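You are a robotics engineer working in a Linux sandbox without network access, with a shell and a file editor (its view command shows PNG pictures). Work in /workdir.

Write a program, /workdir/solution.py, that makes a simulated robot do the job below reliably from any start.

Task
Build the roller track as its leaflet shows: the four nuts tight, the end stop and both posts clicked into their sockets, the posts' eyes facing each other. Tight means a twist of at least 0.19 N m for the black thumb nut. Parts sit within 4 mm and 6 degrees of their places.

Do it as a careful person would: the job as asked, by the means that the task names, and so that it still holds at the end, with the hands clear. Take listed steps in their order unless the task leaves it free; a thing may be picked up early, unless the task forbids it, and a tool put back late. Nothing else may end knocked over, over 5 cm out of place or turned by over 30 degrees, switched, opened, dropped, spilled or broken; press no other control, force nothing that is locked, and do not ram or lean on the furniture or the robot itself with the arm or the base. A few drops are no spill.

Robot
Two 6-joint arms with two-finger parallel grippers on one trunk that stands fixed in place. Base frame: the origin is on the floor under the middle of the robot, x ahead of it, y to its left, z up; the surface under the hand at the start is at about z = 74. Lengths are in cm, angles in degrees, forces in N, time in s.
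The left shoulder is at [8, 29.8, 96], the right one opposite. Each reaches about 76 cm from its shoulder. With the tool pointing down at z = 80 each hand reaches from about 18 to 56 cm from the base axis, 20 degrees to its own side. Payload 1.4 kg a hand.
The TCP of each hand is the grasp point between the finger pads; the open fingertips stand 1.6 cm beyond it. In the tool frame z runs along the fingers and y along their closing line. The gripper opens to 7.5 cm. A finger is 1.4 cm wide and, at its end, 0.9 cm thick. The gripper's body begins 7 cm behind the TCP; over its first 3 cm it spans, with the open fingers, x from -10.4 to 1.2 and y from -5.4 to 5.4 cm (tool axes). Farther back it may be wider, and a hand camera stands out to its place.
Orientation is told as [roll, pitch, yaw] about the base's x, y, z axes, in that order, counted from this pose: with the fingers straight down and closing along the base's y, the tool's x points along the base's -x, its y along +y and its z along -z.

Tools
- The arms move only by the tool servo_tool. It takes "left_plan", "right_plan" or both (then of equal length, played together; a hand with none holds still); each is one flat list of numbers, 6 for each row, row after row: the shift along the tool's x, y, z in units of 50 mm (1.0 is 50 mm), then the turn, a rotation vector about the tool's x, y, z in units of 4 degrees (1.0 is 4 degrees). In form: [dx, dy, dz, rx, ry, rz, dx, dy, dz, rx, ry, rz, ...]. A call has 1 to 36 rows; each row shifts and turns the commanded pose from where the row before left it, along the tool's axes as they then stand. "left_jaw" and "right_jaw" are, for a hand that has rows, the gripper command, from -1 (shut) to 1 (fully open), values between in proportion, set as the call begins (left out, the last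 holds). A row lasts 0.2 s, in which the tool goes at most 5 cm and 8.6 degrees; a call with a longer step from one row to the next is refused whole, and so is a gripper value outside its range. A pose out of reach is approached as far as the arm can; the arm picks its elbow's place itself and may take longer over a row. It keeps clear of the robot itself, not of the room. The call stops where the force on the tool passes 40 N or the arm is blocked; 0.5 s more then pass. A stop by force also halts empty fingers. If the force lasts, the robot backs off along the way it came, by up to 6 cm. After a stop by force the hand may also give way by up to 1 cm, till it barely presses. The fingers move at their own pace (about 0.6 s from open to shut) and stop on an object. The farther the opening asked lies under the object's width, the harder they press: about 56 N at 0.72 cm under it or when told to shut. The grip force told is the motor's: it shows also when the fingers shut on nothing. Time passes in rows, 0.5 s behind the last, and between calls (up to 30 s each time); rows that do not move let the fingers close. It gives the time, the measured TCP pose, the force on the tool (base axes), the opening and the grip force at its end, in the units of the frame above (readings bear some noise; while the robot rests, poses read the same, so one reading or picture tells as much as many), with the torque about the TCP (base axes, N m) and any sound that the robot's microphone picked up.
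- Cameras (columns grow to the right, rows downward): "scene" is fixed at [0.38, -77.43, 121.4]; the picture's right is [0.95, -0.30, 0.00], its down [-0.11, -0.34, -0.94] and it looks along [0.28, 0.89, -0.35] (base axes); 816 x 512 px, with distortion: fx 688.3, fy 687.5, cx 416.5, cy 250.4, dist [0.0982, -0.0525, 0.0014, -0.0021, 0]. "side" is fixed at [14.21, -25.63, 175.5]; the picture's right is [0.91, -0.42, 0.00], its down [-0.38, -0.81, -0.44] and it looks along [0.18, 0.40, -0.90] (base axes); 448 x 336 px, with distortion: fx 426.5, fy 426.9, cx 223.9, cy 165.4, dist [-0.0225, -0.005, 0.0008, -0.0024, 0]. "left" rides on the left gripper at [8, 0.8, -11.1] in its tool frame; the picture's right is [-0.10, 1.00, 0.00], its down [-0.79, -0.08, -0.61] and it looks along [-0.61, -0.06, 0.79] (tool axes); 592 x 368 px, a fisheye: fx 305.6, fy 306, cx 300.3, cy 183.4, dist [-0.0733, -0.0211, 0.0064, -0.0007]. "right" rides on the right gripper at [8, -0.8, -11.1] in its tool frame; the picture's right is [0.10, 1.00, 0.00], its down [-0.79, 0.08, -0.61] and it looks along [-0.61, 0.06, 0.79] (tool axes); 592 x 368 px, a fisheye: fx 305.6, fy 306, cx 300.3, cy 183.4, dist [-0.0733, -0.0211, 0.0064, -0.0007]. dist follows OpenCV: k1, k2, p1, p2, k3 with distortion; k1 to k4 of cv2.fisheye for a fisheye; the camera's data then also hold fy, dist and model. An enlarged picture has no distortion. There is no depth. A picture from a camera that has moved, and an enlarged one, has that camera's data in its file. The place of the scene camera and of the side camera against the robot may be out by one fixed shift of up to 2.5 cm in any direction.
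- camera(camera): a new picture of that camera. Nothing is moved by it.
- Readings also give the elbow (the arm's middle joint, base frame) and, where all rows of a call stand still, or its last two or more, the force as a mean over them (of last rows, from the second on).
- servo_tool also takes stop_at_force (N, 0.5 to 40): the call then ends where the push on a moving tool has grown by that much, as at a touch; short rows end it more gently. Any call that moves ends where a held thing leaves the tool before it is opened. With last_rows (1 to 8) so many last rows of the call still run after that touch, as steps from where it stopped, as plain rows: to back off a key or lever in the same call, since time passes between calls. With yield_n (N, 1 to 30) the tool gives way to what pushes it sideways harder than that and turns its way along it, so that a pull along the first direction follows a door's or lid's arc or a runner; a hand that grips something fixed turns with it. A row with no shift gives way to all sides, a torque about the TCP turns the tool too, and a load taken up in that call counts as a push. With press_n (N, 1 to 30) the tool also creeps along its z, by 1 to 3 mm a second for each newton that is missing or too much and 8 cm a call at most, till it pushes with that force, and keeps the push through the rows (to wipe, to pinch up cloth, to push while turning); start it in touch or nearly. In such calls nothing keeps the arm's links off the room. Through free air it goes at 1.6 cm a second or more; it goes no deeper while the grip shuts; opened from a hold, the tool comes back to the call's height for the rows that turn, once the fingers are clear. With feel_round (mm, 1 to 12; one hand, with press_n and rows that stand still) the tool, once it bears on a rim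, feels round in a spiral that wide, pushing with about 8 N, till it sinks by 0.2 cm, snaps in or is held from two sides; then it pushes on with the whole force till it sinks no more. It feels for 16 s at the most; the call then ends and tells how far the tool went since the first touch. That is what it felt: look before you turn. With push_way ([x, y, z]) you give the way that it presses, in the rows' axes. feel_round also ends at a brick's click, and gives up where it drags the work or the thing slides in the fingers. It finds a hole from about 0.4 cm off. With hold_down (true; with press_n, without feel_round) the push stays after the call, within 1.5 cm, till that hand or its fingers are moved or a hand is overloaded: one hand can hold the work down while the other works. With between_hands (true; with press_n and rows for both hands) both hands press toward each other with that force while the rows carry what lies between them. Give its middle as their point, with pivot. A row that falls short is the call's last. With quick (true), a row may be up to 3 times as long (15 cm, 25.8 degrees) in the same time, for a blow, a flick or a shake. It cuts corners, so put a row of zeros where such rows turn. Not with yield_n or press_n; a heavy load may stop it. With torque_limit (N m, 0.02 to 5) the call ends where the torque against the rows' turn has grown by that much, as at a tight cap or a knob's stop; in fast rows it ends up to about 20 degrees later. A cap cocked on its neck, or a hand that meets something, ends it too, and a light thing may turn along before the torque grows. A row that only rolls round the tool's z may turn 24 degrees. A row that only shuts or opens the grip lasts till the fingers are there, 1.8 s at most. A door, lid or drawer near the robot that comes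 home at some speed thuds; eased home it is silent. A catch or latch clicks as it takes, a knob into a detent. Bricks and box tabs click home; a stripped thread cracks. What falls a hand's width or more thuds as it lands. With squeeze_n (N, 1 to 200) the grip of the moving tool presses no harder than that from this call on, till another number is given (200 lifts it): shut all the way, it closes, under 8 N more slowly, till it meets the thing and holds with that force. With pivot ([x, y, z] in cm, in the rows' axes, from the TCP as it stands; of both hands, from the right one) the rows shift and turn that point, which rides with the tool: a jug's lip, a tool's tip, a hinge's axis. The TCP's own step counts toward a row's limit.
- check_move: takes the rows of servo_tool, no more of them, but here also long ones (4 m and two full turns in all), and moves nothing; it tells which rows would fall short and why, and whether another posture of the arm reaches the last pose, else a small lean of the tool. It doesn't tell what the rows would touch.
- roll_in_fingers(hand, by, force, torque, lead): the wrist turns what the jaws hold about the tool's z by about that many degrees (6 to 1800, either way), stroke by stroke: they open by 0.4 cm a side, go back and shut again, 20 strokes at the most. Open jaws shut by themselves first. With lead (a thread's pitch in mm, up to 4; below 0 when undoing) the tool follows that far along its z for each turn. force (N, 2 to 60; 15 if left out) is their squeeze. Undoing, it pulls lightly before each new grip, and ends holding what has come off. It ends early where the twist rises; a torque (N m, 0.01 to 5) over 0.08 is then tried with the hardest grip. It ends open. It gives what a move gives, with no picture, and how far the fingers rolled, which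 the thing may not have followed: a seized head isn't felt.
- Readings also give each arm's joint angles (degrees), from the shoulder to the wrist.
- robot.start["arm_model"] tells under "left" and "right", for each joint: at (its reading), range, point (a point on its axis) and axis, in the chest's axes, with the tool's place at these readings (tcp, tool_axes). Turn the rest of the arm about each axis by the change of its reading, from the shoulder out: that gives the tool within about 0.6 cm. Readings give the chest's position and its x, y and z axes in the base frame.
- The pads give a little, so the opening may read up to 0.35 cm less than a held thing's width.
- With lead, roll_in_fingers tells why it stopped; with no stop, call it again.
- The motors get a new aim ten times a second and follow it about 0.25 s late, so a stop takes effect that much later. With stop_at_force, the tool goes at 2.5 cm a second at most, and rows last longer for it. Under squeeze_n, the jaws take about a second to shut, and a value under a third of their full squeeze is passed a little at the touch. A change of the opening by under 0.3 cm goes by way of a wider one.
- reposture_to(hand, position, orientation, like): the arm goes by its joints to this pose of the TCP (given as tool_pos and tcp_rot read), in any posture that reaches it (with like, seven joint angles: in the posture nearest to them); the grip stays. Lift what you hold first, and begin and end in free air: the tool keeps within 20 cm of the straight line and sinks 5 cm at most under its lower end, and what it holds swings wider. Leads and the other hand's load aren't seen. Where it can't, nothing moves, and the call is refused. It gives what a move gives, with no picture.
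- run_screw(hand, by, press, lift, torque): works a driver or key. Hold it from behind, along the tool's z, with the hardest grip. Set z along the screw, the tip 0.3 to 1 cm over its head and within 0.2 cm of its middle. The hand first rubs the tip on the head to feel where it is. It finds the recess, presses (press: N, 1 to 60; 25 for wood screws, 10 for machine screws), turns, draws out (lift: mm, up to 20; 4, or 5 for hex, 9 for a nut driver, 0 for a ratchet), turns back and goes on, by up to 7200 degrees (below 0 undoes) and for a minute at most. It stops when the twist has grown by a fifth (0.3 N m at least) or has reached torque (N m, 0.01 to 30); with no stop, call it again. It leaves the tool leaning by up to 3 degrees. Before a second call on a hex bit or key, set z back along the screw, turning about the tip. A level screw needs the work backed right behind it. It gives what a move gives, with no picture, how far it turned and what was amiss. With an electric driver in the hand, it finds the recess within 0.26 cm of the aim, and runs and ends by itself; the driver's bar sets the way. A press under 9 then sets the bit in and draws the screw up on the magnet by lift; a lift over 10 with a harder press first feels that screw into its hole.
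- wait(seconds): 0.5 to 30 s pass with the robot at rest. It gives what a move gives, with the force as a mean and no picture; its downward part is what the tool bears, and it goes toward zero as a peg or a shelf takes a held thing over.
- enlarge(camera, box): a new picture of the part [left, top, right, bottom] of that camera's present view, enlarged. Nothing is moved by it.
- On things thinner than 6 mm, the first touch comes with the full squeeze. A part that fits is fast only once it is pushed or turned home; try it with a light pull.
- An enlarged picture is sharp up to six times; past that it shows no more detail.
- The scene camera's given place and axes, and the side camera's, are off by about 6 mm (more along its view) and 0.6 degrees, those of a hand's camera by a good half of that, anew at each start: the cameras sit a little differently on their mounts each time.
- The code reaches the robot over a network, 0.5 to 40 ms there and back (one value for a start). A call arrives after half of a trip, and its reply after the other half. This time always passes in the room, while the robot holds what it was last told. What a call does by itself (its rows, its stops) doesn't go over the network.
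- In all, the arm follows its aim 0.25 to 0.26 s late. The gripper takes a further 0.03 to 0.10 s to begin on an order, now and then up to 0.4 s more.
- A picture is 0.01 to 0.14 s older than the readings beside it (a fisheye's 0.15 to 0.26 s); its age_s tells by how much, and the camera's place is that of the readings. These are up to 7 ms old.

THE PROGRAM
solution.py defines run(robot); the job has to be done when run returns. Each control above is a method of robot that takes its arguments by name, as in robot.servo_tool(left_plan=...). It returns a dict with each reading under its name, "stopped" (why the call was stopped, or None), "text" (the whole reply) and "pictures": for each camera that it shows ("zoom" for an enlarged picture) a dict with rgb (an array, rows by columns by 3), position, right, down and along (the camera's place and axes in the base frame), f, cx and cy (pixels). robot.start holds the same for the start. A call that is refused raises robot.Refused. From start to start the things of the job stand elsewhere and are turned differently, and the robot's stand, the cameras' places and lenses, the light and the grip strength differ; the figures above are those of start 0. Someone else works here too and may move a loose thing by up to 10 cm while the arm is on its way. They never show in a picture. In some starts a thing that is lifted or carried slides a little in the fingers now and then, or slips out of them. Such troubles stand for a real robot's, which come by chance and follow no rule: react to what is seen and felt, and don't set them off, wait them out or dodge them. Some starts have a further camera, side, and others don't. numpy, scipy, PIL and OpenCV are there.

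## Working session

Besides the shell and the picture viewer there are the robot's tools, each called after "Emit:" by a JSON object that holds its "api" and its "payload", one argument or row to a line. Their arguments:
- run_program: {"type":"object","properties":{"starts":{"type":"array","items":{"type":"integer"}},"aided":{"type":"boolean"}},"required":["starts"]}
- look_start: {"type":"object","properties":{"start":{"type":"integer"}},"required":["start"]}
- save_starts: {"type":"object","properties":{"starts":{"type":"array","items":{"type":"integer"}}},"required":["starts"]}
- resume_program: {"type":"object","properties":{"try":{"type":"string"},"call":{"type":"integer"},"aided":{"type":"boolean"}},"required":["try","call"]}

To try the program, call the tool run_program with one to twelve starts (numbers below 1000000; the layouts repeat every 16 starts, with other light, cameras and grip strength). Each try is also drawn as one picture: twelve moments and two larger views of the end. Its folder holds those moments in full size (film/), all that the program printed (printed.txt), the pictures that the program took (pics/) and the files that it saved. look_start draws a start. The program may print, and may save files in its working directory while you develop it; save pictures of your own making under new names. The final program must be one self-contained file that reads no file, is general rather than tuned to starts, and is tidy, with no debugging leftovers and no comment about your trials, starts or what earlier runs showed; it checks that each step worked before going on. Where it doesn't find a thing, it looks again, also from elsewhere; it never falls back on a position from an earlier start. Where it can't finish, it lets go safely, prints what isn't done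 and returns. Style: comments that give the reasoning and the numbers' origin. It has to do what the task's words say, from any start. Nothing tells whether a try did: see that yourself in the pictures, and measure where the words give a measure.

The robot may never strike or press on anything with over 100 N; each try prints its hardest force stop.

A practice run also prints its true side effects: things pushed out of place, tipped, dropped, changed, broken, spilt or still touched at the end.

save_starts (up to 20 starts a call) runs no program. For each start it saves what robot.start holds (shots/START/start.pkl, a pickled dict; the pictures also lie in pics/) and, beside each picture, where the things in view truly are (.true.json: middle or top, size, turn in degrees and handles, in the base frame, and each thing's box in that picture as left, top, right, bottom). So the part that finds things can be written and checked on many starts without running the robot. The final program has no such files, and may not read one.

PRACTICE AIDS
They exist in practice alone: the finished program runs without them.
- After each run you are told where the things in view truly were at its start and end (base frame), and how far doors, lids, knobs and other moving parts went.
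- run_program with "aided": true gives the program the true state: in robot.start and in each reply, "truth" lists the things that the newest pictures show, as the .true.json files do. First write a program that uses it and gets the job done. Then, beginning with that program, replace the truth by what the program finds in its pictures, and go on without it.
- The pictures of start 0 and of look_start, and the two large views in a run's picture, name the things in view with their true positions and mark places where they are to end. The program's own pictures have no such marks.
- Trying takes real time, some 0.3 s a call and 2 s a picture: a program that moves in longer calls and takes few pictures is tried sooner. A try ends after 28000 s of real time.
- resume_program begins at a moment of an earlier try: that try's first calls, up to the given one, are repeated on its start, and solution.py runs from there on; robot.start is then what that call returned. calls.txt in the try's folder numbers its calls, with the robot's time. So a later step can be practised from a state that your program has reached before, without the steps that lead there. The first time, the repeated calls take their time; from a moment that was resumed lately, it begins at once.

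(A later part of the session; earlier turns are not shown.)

```bash
cd /workdir && wc -l src/*.py dev/*.py && cat build.sh && cat src/10_geometry.py src/20_models.py
```

```text
   170 src/10_geometry.py
   137 src/20_models.py
   245 src/30_vision.py
   146 src/35_search.py
   232 src/40_arm.py
   211 src/50_survey.py
   233 src/60_plan.py
   134 src/70_hands.py
    52 dev/ba.py
    84 dev/base.py
    16 dev/d1.py
    10 dev/d10.py
    17 dev/d11.py
     8 dev/d12.py
     6 dev/d13.py
    21 dev/d14.py
    18 dev/d15.py
     7 dev/d16.py
    16 dev/d17.py
     4 dev/d18.py
     9 dev/d19.py
    17 dev/d2.py
     6 dev/d20.py
    22 dev/d21.py
    14 dev/d22.py
    12 dev/d23.py
     9 dev/d24.py
    33 dev/d25.py
    16 dev/d26.py
    33 dev/d27.py
    16 dev/d28.py
    14 dev/d29.py
    15 dev/d3.py
    26 dev/d30.py
    21 dev/d31.py
     7 dev/d32.py
    18 dev/d4.py
    24 dev/d5.py
     4 dev/d6.py
    13 dev/d7.py
    21 dev/d8.py
    15 dev/d9.py
     4 dev/e2.py
    17 dev/e3.py
    15 dev/e4.py
    25 dev/e5.py
    18 dev/e6.py
     7 dev/e7.py
    30 dev/e8.py
    22 dev/e_survey.py
    28 dev/f1.py
    25 dev/f2.py
    56 dev/f3.py
    48 dev/hooks.py
    13 dev/kin0.py
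    45 dev/models0.py
    36 dev/off.py
    39 dev/p1.py
    17 dev/p2.py
    12 dev/plot.py
     8 dev/show.py
    14 dev/t1.py
    11 dev/t2.py
    24 dev/t3.py
    23 dev/t4.py
    48 dev/t5.py
    38 dev/t6.py
     5 dev/tri.py
    13 dev/v.py
   119 dev/vis.py
  2892 total
#!/bin/bash
# build.sh [extra dev file...] : development build; build.sh final : the tidy program
cd /workdir
if [ "$1" = final ]; then cat src/*.py > solution.py; else
 (echo "import os; os.environ['OMP_NUM_THREADS']=os.environ['OPENBLAS_NUM_THREADS']='1'"; cat src/*.py dev/hooks.py "$@") > solution.py; fi
python3 -m py_compile solution.py
"""Builds the roller track: side plates, rollers, rails, nuts, end stop and posts, in the leaflet's order.

The arms read some degrees off, and the fits are a millimetre wide. So the hand cameras do the measuring: wire models
of the parts are fitted to the edges in their pictures. That first calibrates each arm, then finds each part just
before it is gripped, and last shows the held part and its seat in one picture, whatever the arm's error is.

Lengths are in cm, angles in degrees, poses are 4 x 4 matrices in the base frame unless they are named otherwise.
"""
import functools
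import itertools

import cv2
import numpy as np
from scipy.optimize import least_squares
from scipy.spatial import ConvexHull
from scipy.spatial.transform import Rotation

TABLE = 74.0  # the surface's height, from the task


class Trouble(Exception):
    """A step did not work out; the text says what was seen or felt."""


class Astray(Trouble):
    """A part is not where it was thought to be."""


# ---------------------------------------------------------------------------------------------------------- geometry

def shift(x=0.0, y=0.0, z=0.0):
    M = np.eye(4)
    M[:3, 3] = x, y, z
    return M


def turn(axis, degrees):
    M = np.eye(4)
    i, j = (axis + 1) % 3, (axis + 2) % 3
    M[i, i] = M[j, j] = np.cos(np.radians(degrees))
    M[j, i] = np.sin(np.radians(degrees))
    M[i, j] = -M[j, i]
    return M


def Rx(degrees):
    return turn(0, degrees)


def Ry(degrees):
    return turn(1, degrees)


def Rz(degrees):
    return turn(2, degrees)


def step(x):
    """The pose that shifts by x[:3] and turns by the rotation vector x[3:]."""
    M = shift(*x[:3])
    M[:3, :3] = cv2.Rodrigues(np.radians(np.asarray(x[3:], float)))[0]
    return M


def twist(M):
    """The inverse of step."""
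    return np.r_[M[:3, 3], Rotation.from_matrix(M[:3, :3]).as_rotvec(degrees=True)]


def inv(M):
    N = np.eye(4)
    N[:3, :3], N[:3, 3] = M[:3, :3].T, -M[:3, 3] @ M[:3, :3]
    return N


def apply(M, P):
    return np.asarray(P, float) @ M[:3, :3].T + M[:3, 3]


def norm(v):
    return np.linalg.norm(v, axis=-1)


def unit(v):
    return v / (norm(v)[..., None] + 1e-12)


def heading(M):
    return np.degrees(np.arctan2(M[1, 0], M[0, 0]))


def tilt(M):
    return np.degrees(np.arccos(min(abs(M[2, 2]), 1.0)))


def level(M):
    """The upright frame at the place of M."""
    return shift(*M[:3, 3]) @ Rz(heading(M))


def first(items):
    return items[0]


def ramp(x, zero, one):
    return np.clip((x - zero) / (one - zero), 0, 1)


def box(x, y, z):
    return np.array(list(itertools.product(x, y, z)), float)


def drum(levels, sides=24):
    """Corners of a round body about z from (radius, height) pairs; its mean radius is the one given."""
    a = np.arange(sides) * 2 * np.pi / sides
    ring = np.c_[np.cos(a), np.sin(a)] * 2 / (1 + np.cos(np.pi / sides))
    return np.vstack([np.c_[r * ring, np.full(sides, z)] for r, z in levels])


class Solid:
    """A union of convex pieces, with the edges that a picture can show of it.

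    Each edge is (start, end, normal of one face, normal of the other). holes are rims in an upper face. With
    grounded, edges on z = 0 are left out, because the contact shadow smears them.
    """

    def __init__(self, pieces, holes=(), grounded=False):
        planes, edges = [], []
        for V in pieces:
            hull = ConvexHull(V)
            faces = hull.equations
            planes.append(faces[np.unique(np.round(faces, 4), axis=0, return_index=True)[1]])
            edges += [[*V[np.delete(corners, k)], faces[i, :3], faces[j, :3]]
                      for i, corners in enumerate(hull.simplices) for k, j in enumerate(hull.neighbors[i])
                      if j > i and faces[i, :3] @ faces[j, :3] < 0.9999]
        self.planes, self.first = np.vstack(planes), np.cumsum([0] + [len(p) for p in planes[:-1]])
        self.corners = np.vstack(pieces)
        self.bounds = box(*zip(self.corners.min(0), self.corners.max(0)))
        self.middle = self.bounds.mean(0)
        self.radius = norm(self.corners - self.middle).max()
        points = np.vstack([np.linspace(a, b, 2 + int(norm(b - a) / 0.5)) for a, b, _, _ in edges])
        self.points = points[np.unique(np.round(points / 0.3), axis=0, return_index=True)[1]]
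        kept = []
        for a, b, m, n in edges:
            if grounded and max(a[2], b[2]) < 1e-3:
                continue
            # Where another piece covers either face, the edge is only a seam.
            P = a + np.linspace(0.0125, 0.9875, 40)[:, None] * (b - a)
            bare = np.minimum(self.gap(P + 0.01 * (m - unit(n - m * (m @ n)))),
                              self.gap(P + 0.01 * (n - unit(m - n * (m @ n))))) >= 0
            kept += [[a + (b - a) * i / 40, a + (b - a) * j / 40, m, n]
                     for i, j in np.flatnonzero(np.diff(np.r_[0, bare, 0])).reshape(-1, 2)]
        sharp = [m @ n < 0.85 for _, _, m, n in kept]  # blunter edges are facets of a round face
        kept += [[a, b, (0, 0, 1), (0, 0, 1)] for rim in holes for a, b in zip(rim, np.roll(rim, 1, 0))]
        self.edges = np.array(kept, float)
        self.sharp = np.array(sharp + [True] * (len(kept) - len(sharp)))

    def gap(self, P):
        """How far the points are outside; a little too small off the corners, negative inside."""
        return np.maximum.reduceat(P @ self.planes[:, :3].T + self.planes[:, 3], self.first, axis=1).min(1)

    def hides(self, P, eye, margin=0.0):
        """Which of the lines from the points to the eye pass through the solid."""
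        a = (P @ self.planes[:, :3].T + self.planes[:, 3] - margin).astype(np.float32)
        b = (self.planes[:, :3] @ eye + self.planes[:, 3] - margin).astype(np.float32)
        t = a / (a - b + 1e-9)
        enter, leave = np.where(a > 0, np.where(b > 0, 2, t), 0), np.where((a <= 0) & (b > 0), t, 1)
        return (np.maximum.reduceat(enter, self.first, axis=1) < np.minimum.reduceat(leave, self.first, axis=1)).any(1)


# ------------------------------------------------------------------------------------------------------------ models
# All sizes were measured by fitting these shapes to close pictures of the kit. The bed's frame has x along the track
# toward the red socket, y toward the white socket and z up from the table.

PITCH, GAUGE, STUD_X, SOCKET_Y = 3.6, 3.6, 10.8, 6.2
BED_TOP, SOCKET_TOP, PILLAR_TOP, RAIL_TOP, STUD_TOP = 1.0, 1.78, 5.6, 6.8, 7.8
SIGNS = (1, -1)


def pair(x):
    return -x, x


def bed_solid():
    floor = BED_TOP - 0.05  # the board's rounded edge shows this much lower than its top
    pieces = [box(pair(12.5), pair(8), (0, floor))]
    pillar = [np.vstack([box((10.03, 11.6), pair(0.89), (floor, 5.42)), box((10.17, 11.6), pair(0.89), [PILLAR_TOP])]),
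              drum([(0.29, PILLAR_TOP), (0.29, STUD_TOP - 0.08), (0.21, STUD_TOP)], 16) + (STUD_X, 0, 0)]
    pillar += [np.vstack([box((9.2, 10.03), (s * 0.34, s * 0.89), (floor, 5.42)),
                          box((9.2, 10.17), (s * 0.51, s * 0.89), [PILLAR_TOP])]) for s in SIGNS]
    pieces += [P * (sx, 1, 1) + (0, sy * GAUGE, 0) for sx in SIGNS for sy in SIGNS for P in pillar]
    wall = np.vstack([box([r], pair(r), [z]) for r, z in
                      ((1.5, floor), (1.5, SOCKET_TOP), (1.23, SOCKET_TOP), (1.13, 1.63), (1.13, floor))])
    pieces += [apply(shift(*at) @ Rz(a), wall) for at in ((0, SOCKET_Y), (0, -SOCKET_Y), (STUD_X, 0))
               for a in (0, 90, 180, 270)]
    return Solid(pieces, grounded=True)


def teeth(length, notch):
    """The x ranges between five notches of that half width."""
    cuts = [-length] + [i * PITCH + s * notch for i in range(-2, 3) for s in (-1, 1)] + [length]
    return list(zip(cuts[::2], cuts[1::2]))


def plate_pieces():
    return [box(pair(9.9), pair(0.3), (0, 3.14))] + [
        np.vstack([box(a, pair(0.3), (3.14, 4.44)), box(b, pair(0.3), [4.6])])
        for a, b in zip(teeth(9.9, 0.34), teeth(9.9, 0.49))]


def rack_pieces():
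    return [box(pair(9.5), pair(4.2), (0, 0.75))] + [
        box((7 * sx, 9 * sx), (2.6 * sy + 0.45 * s, 2.6 * sy + 1.2 * s), (0.75, 2.18))
        for sx, sy, s in itertools.product(SIGNS, repeat=3)]


def tray_pieces():
    return [box(pair(9.4), pair(4.4), (0, 0.45))] + [
        box(x, (3.3 * s, 3.9 * s), (0.45, 2.5)) for x in teeth(9.0, 0.35) for s in SIGNS]


def roller_pieces():
    return [apply(Rx(90), P) for P in [drum([(0.88, -3.1), (1, -2.98), (1, 2.98), (0.88, 3.1)])] +
            [drum([(0.29, 3.1 * s), (0.29, 4.14 * s), (0.24, 4.19 * s)], 16) for s in SIGNS]]


def post_solid():
    """The eye looks along y."""
    return Solid([box(pair(1.1), pair(1.1), (0, 1.17)), box(pair(0.575), pair(0.575), (1.17, 6.25)),
                  box(pair(0.97), pair(0.76), (6.25, 8.36)),
                  apply(shift(z=7.32) @ Rx(-90), drum([(0.67, 0.76), (0.67, 1.16)]))])


def on_leaflet(up, along, out=(0,)):
    """Points on the leaning leaflet. Its frame lies under the last panel, the one with the track from above."""
    return apply(shift(-2.4, 0, 0.6) @ Ry(-60), box(up, along, out))


def leaflet_solid():
    rims = [on_leaflet(up, along)[[0, 1, 3, 2]] for up, along in
            (((0.8, 27), (-6.4, 33.8)), ((0.8, 27), (7.0, 20.4)), ((9.5, 18.3), (-6.4, 33.8)), ((1.2, 8.1), pair(5.3)))]
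    return Solid([on_leaflet((0, 31), (-7.3, 34.7), (-0.3, 0))], rims)


IN_RACK = [shift(0, 2.6 * s, 0.8) for s in SIGNS]
IN_TRAY = [shift(PITCH * i, 0, 2.0) for i in range(-2, 3)]
SOLIDS = {
    "bed": bed_solid(), "plate": Solid(plate_pieces()), "roller": Solid(roller_pieces()),
    "rack": Solid(rack_pieces(), grounded=True), "tray": Solid(tray_pieces(), grounded=True),
    "full rack": Solid(rack_pieces() + [apply(M, P) for M in IN_RACK for P in plate_pieces()], grounded=True),
    "full tray": Solid(tray_pieces() + [apply(M, roller_pieces()[0]) for M in IN_TRAY], grounded=True),
    "rail": Solid([box(pair(11.82), pair(0.8), (0, 1.16))],
                  [drum([(0.34, 1.16)], 16) + (s * STUD_X, 0, 0) for s in SIGNS]),
    "nut": Solid([drum([(1.21, 0), (1.21, 1.38)])], [drum([(0.39, 1.38)], 16)]),
    "stop": Solid([box(pair(1.1), pair(1.1), (0, 1.17)), box(pair(0.48), pair(2.2), (1.35, 6.85))]),
    "reflector": post_solid(), "sender": post_solid(), "leaflet": leaflet_solid(),
}

# The gripper in the tool frame. A finger is a wedge that flares away from the camera; its inner face is at y = 0.
TIP = 1.6
FINGER_OUTLINE = np.array([  # as the hand camera sees it: outer edge, tip, and the far edge of the inner face
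    [0.53, 2.4, -5.18], [0.51, 0.77, -1.26], [0.5, 0.36, 1.08], [0.53, 0.25, 1.47], [0.48, 0.04, 1.43],
    [-0.46, -0.01, 1.47], [-1.77, 0.0, 0.16], [-2.98, 0.08, -1.19], [-4.75, 0.2, -3.17]])


def finger_solids(levels):
    """Both fingers from cross sections (z, x near the camera, far x, thickness)."""
    cuts = [box((near, far), (0, thick), [z]) for z, near, far, thick in levels]
    return [Solid([np.vstack(two) * (1, s, 1) for two in zip(cuts, cuts[1:])]) for s in SIGNS]


SEEN_FINGERS = finger_solids([(1.47, 0.53, -0.5, 0.28), (-1.26, 0.53, -3.1, 0.78), (-7, 0.6, -8.5, 3.2)])
SOLID_FINGERS = finger_solids([(TIP, 0.7, -0.7, 0.9), (-1.2, 0.7, -3.1, 0.9), (-4, 0.8, -5.6, 2), (-7, 1.2, -10.4, 2.6)])
PALM = Solid([box((-10.4, 1.6), pair(6), (-10, -7)), box((-10, 0), pair(4), (-20, -10))])
CAMERA = Solid([apply(shift(8, 0, -11.1) @ Ry(-37.6), box(pair(2), pair(2.8), (-3.5, 0.2)))])


def gripper(tool, width, fingers):
    return [(f, tool @ shift(y=s * width / 2)) for f, s in zip(fingers, SIGNS)] + [(PALM, tool)]


class Thing:
    """A thing on the table, or in a holder (bed, rack, tray or arm) with which it moves; local is its pose in that."""

    def __init__(self, kind, local, holder=None):
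        self.kind, self.local, self.holder = kind, local, holder

    def put(self, pose, holder):
        self.local, self.holder = inv(holder.pose) @ pose if holder else pose, holder

    @property
    def pose(self):
        return self.holder.pose @ self.local if self.holder else self.local

    @property
    def solid(self):
        return SOLIDS[self.kind]

    @property
    def middle(self):
        return apply(self.pose, self.solid.middle)

    @property
    def bounds(self):
        return apply(self.pose, self.solid.bounds)
```

```bash
cd /workdir && cat src/40_arm.py
```

```text
# --------------------------------------------------------------------------------------------------------------- arms
# Link lengths and ranges are those of robot.start["arm_model"], with all joints counted from the upright upper arm
# and the hanging hand: swing, shoulder, elbow, wrist pitch, wrist roll, hand turn. The elbow is kept 9 degrees short of
# its stop, because a nearly straight arm falls centimetres short of where it is read to be.

LOWEST, HIGHEST = np.array([-148, -88, -57, -178, -88, -118]), np.array([148, 118, 85, -2, 88, 118])
UPPER_ARM, FOREARM, WRIST = 26.4, (24.5, 0, 6), 7.4
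DOWN = Ry(180)
HAND = shift(-4.4, 0, -16.63) @ DOWN
# How far a joint's aim must lead before friction lets it go: some three quarters of what slow to-and-fro moves show,
# since too much lead makes corrections overshoot.
SLACK = np.array([0.03, 0.15, 0.06, 0.35, 0.35, 0.42])
LASH = np.array([0.13, 0.04, 0.02, 0.04, 0.07, 0.05])  # how far pictures show each link to trail its motor's reading


def hand_pose(x, y, z, yaw=0.0, pitch=0.0):
    """Fingers down, the camera behind them as seen along yaw; a negative pitch leans the fingertips forward."""
    return shift(x, y, z) @ Rz(yaw) @ Ry(pitch) @ DOWN


def picture_pose(picture):
    u, _, v = np.linalg.svd(np.c_[picture["right"], picture["down"], picture["along"]])
    M = shift(*picture["position"])
    M[:3, :3] = u @ v
    return M


def chain(q):
    """The tool's pose from the foot of the arm."""
    return (Rz(q[0]) @ shift(2) @ Ry(q[1]) @ shift(z=UPPER_ARM) @ Ry(q[2]) @ shift(*FOREARM)
            @ Ry(q[3]) @ shift(z=-WRIST) @ Rx(q[4]) @ Rz(q[5]) @ HAND)


def joints(M):
    """The inverse of chain, elbow up. Beyond reach the elbow comes out past its stop."""
    E = M @ inv(HAND)
    p = E[:3, 3]
    swing = np.degrees(np.arctan2(p[1], p[0]))
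    R = Rz(-swing) @ E
    pitch = np.arctan2(R[0, 2], R[2, 2])
    roll, spin = np.arcsin(np.clip(-R[1, 2], -1, 1)), np.arctan2(R[1, 0], R[1, 1])
    out, up = np.hypot(p[0], p[1]) - 2 + WRIST * np.sin(pitch), p[2] + WRIST * np.cos(pitch)
    a, b = UPPER_ARM, norm(FOREARM)
    cosine = (out ** 2 + up ** 2 - a * a - b * b) / (2 * a * b)
    bend = np.arccos(max(cosine, -1)) if cosine < 1 else 1 - cosine
    shoulder = np.arctan2(out, up) - np.arctan2(b * np.sin(bend), a + b * np.cos(bend))
    elbow = bend - np.arctan2(FOREARM[0], FOREARM[2])
    return np.r_[swing, np.degrees([shoulder, elbow, pitch - shoulder - elbow, roll, spin])]


class Arm:
    """One arm in true coordinates: offsets turn the motors' readings into the joints' real angles.

    told is the tool's pose as it is read, counted from the told place of the arm's foot; base is the foot's true place.
    """

    def __init__(self, robot, side):
        self.robot, self.side = robot, side
        self.told_base = np.array(robot.start["chest position"]) + (6, 30 if side == "left" else -30, 0)
        self.base, self.offsets, self.errors = self.told_base, np.zeros(6), np.zeros(9)
        picture = robot.start["pictures"].get(side) or robot.camera(camera=side)["pictures"][side]
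        self.lens = {key: picture[key] for key in ("f", "fy", "cx", "cy", "dist")}
        self.frame = picture["rgb"].shape[1::-1]
        self.read, self.lash, self.white = None, np.zeros(6), None
        self.note(robot.start)
        self.restart()
        self.first = self.q
        self.told_mount = inv(shift(*self.told_base) @ self.told) @ picture_pose(picture)
        self.mount = self.told_mount
        self.held = None

    def correct(self, errors):
        """Takes six joint offsets and a small shift. In its first posture the tool's place is read about right."""
        self.goal = self.goal + errors[:6] - self.offsets
        self.errors, self.offsets = errors, errors[:6]
        self.base = self.told_base + (chain(self.first) - chain(self.first + self.offsets))[:3, 3] + errors[6:]

    def forward(self, q):
        return shift(*self.base) @ chain(q)

    def inverse(self, M):
        return joints(shift(*-self.base) @ M)

    def margin(self, M):
        """Degrees to the nearest joint stop, of the readings or of an elbow that reaches M from the told foot."""
        read = self.inverse(M) - self.offsets
        least = np.minimum(read - LOWEST, HIGHEST - read).min()
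        return least if least < 0 or read[2] > 0 else min(least, joints(shift(*-self.told_base) @ M)[2] - LOWEST[2])

    def note(self, reply):
        self.told = shift(*(reply[self.side + "_tool_pos"] - self.told_base))
        self.told[:3, :3] = Rotation.from_euler("xyz", reply[self.side + "_tcp_rot"], degrees=True).as_matrix()
        self.told = self.told @ DOWN
        before, self.read = self.read, joints(self.told)
        if before is not None:
            self.lash = np.clip(self.lash + before - self.read, -LASH, LASH)
        self.width, self.force = reply[self.side + "_width"], np.array(reply[self.side + "_ft_force"])
        self.reply = reply

    @property
    def q(self):
        return self.read + self.lash + self.offsets

    @property
    def pose(self):
        return self.forward(self.q)

    def restart(self):
        """After a stop the robot takes up its aim from where the arm stands."""
        self.aim, self.goal, self.slack, self.bias = self.told, self.q, -self.lash, np.zeros(6)

    def play(self, path, rest=3, width=None, **options):
        """Runs through joint angles, one row each, and tells whether it got to the end."""
        rows = []
        for q in path:
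            self.slack = np.clip(self.slack + 6 * (q - self.goal), -SLACK - LASH, SLACK + LASH)
            self.goal = q
            aim = chain(q - self.offsets + self.slack + self.bias)
            x = twist(inv(self.aim) @ aim)
            parts = int(max(norm(x[:3]) / 4.8, norm(x[3:]) / 8.3)) + 1  # a row takes 5 cm and 8.6 degrees at most
            for M in [self.aim @ step(x * (i + 1) / parts) for i in range(parts)]:
                rows.append(twist(inv(self.aim) @ M) / (5, 5, 5, 4, 4, 4))
                self.aim = M
        rows += [np.zeros(6)] * rest
        if width is not None:
            options[self.side + "_jaw"] = float(np.clip(width / 3.75 - 1, -1, 1))
        for i in range(0, len(rows), 36):
            self.note(self.robot.servo_tool(**{self.side + "_plan": np.ravel(rows[i:i + 36]).tolist()}, **options))
            if self.reply["stopped"] or "as far as the arm can" in self.reply["text"]:
                self.restart()
                return False
        return True

    def line(self, A, B, pace=1.0):
        """Joint angles along a straight line, in steps of pace cm or three times as many degrees."""
        x = twist(inv(A) @ B)
        n = int(max(norm(x[:3]), norm(x[3:]) / 3) / pace) + 1
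        return [self.inverse(A @ step(x * (i + 1) / n)) for i in range(n)]

    def slide(self, M, pace=1.0, **options):
        if self.margin(M) < -12:
            raise Trouble("a move is out of reach")
        return self.play(self.line(self.forward(self.goal), M, pace), **options)

    def jaws(self, width, rest=4, **options):
        self.play([], rest, width, **options)

    def bodies(self, M, width):
        return gripper(M, width, SOLID_FINGERS) + [(CAMERA, M)]

    def raised(self, q, floor):
        """The posture near q in which hand and load are above floor(points); at long reach it draws in and leans."""
        for _ in range(12):
            M = self.forward(q)
            P = [apply(W, solid.corners) for solid, W in self.bodies(M, 6)]
            P = np.vstack(P + ([apply(M @ self.held.local, self.held.solid.bounds)] if self.held else []))
            lack = np.max(floor(P) - P[:, 2])
            if lack < 0.05:
                break
            M = shift(z=min(lack, 3)) @ M
            inward = shift(*apply(Rz(q[0]), (-0.3, 0, 0)))
            for _ in range(20):
                if self.inverse(M)[2] > min(q[2], LOWEST[2] + 10):
                    break
                M = inward @ M
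            q = self.inverse(M)
            q[3] = min(q[3], HIGHEST[3] + self.offsets[3] - 3)
        return q

    def travel(self, M, floor, rest=4, **options):
        """Goes up, across above floor, and down to M."""
        start, end = self.goal, self.inverse(M)
        if self.margin(M) < -12:
            raise Trouble("a place is out of reach")
        a, b = self.raised(start, floor), self.raised(end, floor)
        way = [start] + self.line(self.forward(start), self.forward(a), 2)
        way += [self.raised(a + (b - a) * t, floor) for t in np.linspace(0, 1, 13)[1:]]
        way = np.array(way + self.line(self.forward(b), M, 2))
        moves = np.array([twist(inv(self.forward(p)) @ self.forward(q)) for p, q in zip(way, way[1:])])
        rows = np.r_[0, np.cumsum(np.maximum(norm(moves[:, :3]) / 3.5, norm(moves[:, 3:]) / 7.5) + 1e-6)]
        n = int(rows[-1]) + 3  # easing in and out takes a row at each end
        speed = np.minimum(np.minimum(np.arange(n) + 1, n - np.arange(n)), 3)
        at = np.cumsum(speed) / speed.sum() * rows[-1]
        self.bias = np.zeros(6)
        if not self.play(np.array([np.interp(at, rows, joint) for joint in way.T]).T, rest, **options):
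            raise Trouble("the arm was stopped on its way: %s" % (self.reply["stopped"] or "out of reach"))

    def nudge(self, M, point, sharp, above=0.0, **options):
        """One step from where the arm is read to be, to bring a point of the tool frame above its place under M.

        Friction makes small moves of the wrist uncertain. So wrist joints that are within sharp degrees are aimed at
        the middle of the band in which it holds them, and the stiff first three joints make up for them.
        """
        now, q, place = self.q, self.inverse(M), apply(M, point) + (0, 0, above)
        q[3:] = np.where(abs(q - now)[3:] < sharp, now[3:], q[3:])
        for _ in range(2):
            here = apply(self.forward(q), point)
            J = np.array([apply(self.forward(q + 0.1 * e), point) - here for e in np.eye(6)[:3]]).T / 0.1
            q[:3] += np.linalg.solve(J.T @ J + 1e-4 * np.eye(3), J.T @ (place - here))
        miss = self.goal - now
        crept = (self.slack == 0) & (abs(miss) > 0.12)  # so its aim has wandered to the edge of the band
        self.bias = np.clip(self.bias + miss + crept * np.sign(miss) * SLACK, -1.5, 1.5)
        self.goal, self.slack = now, np.zeros(6)
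        return self.play([q], **options)

    def settle(self, M, point, within, sharp, above=0.0, tries=4):
        for _ in range(tries):
            off = apply(self.pose, point) - apply(M, point) - (0, 0, above)
            if norm(off) < within and abs(self.inverse(M) - self.q)[3:].max() < 1.5 * sharp:
                break
            self.nudge(M, point, sharp, above)

    def zoom(self, u, v, half):
        """An undistorted picture of the square about the direction (u, v, 1) of the hand camera."""
        lens = self.lens
        ends = np.array([[[u - half, v], [u + half, v]]], float)
        K = np.array([[lens["f"], 0, lens["cx"]], [0, lens["fy"], lens["cy"]], [0, 0, 1]], float)
        x, y = cv2.fisheye.distortPoints(ends, K, np.array(lens["dist"][:4], float))[0].T
        middle = np.clip(y.mean(), 6, self.frame[1] - 6)  # a flat box is filled out to a square, even past the frame
        frame = [max(x[0], 0), middle - 5, min(x[1], self.frame[0]), middle + 5]
        return View(self, self.robot.enlarge(camera=self.side, box=[int(round(b)) for b in frame])["pictures"]["zoom"])

    def look(self, points, spare=1.0):
        """A picture of these points, and of spare cm round them."""
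        P = apply(inv(self.pose @ self.mount), points)
        depth = np.maximum(P[:, 2:], 4)
        low, high = ((P[:, :2] - spare) / depth).min(0), ((P[:, :2] + spare) / depth).max(0)
        low, high = np.clip(low, (-1, -1.4), (0.6, 0)), np.clip(high, (-0.6, -1), (1, 0.35))  # the palm hides v > 0.35
        middle = np.maximum((low + high) / 2, (-1, -0.64))
        return self.zoom(*middle, np.clip(np.r_[middle - low, high - middle].max(), 0.14, 0.85))
```

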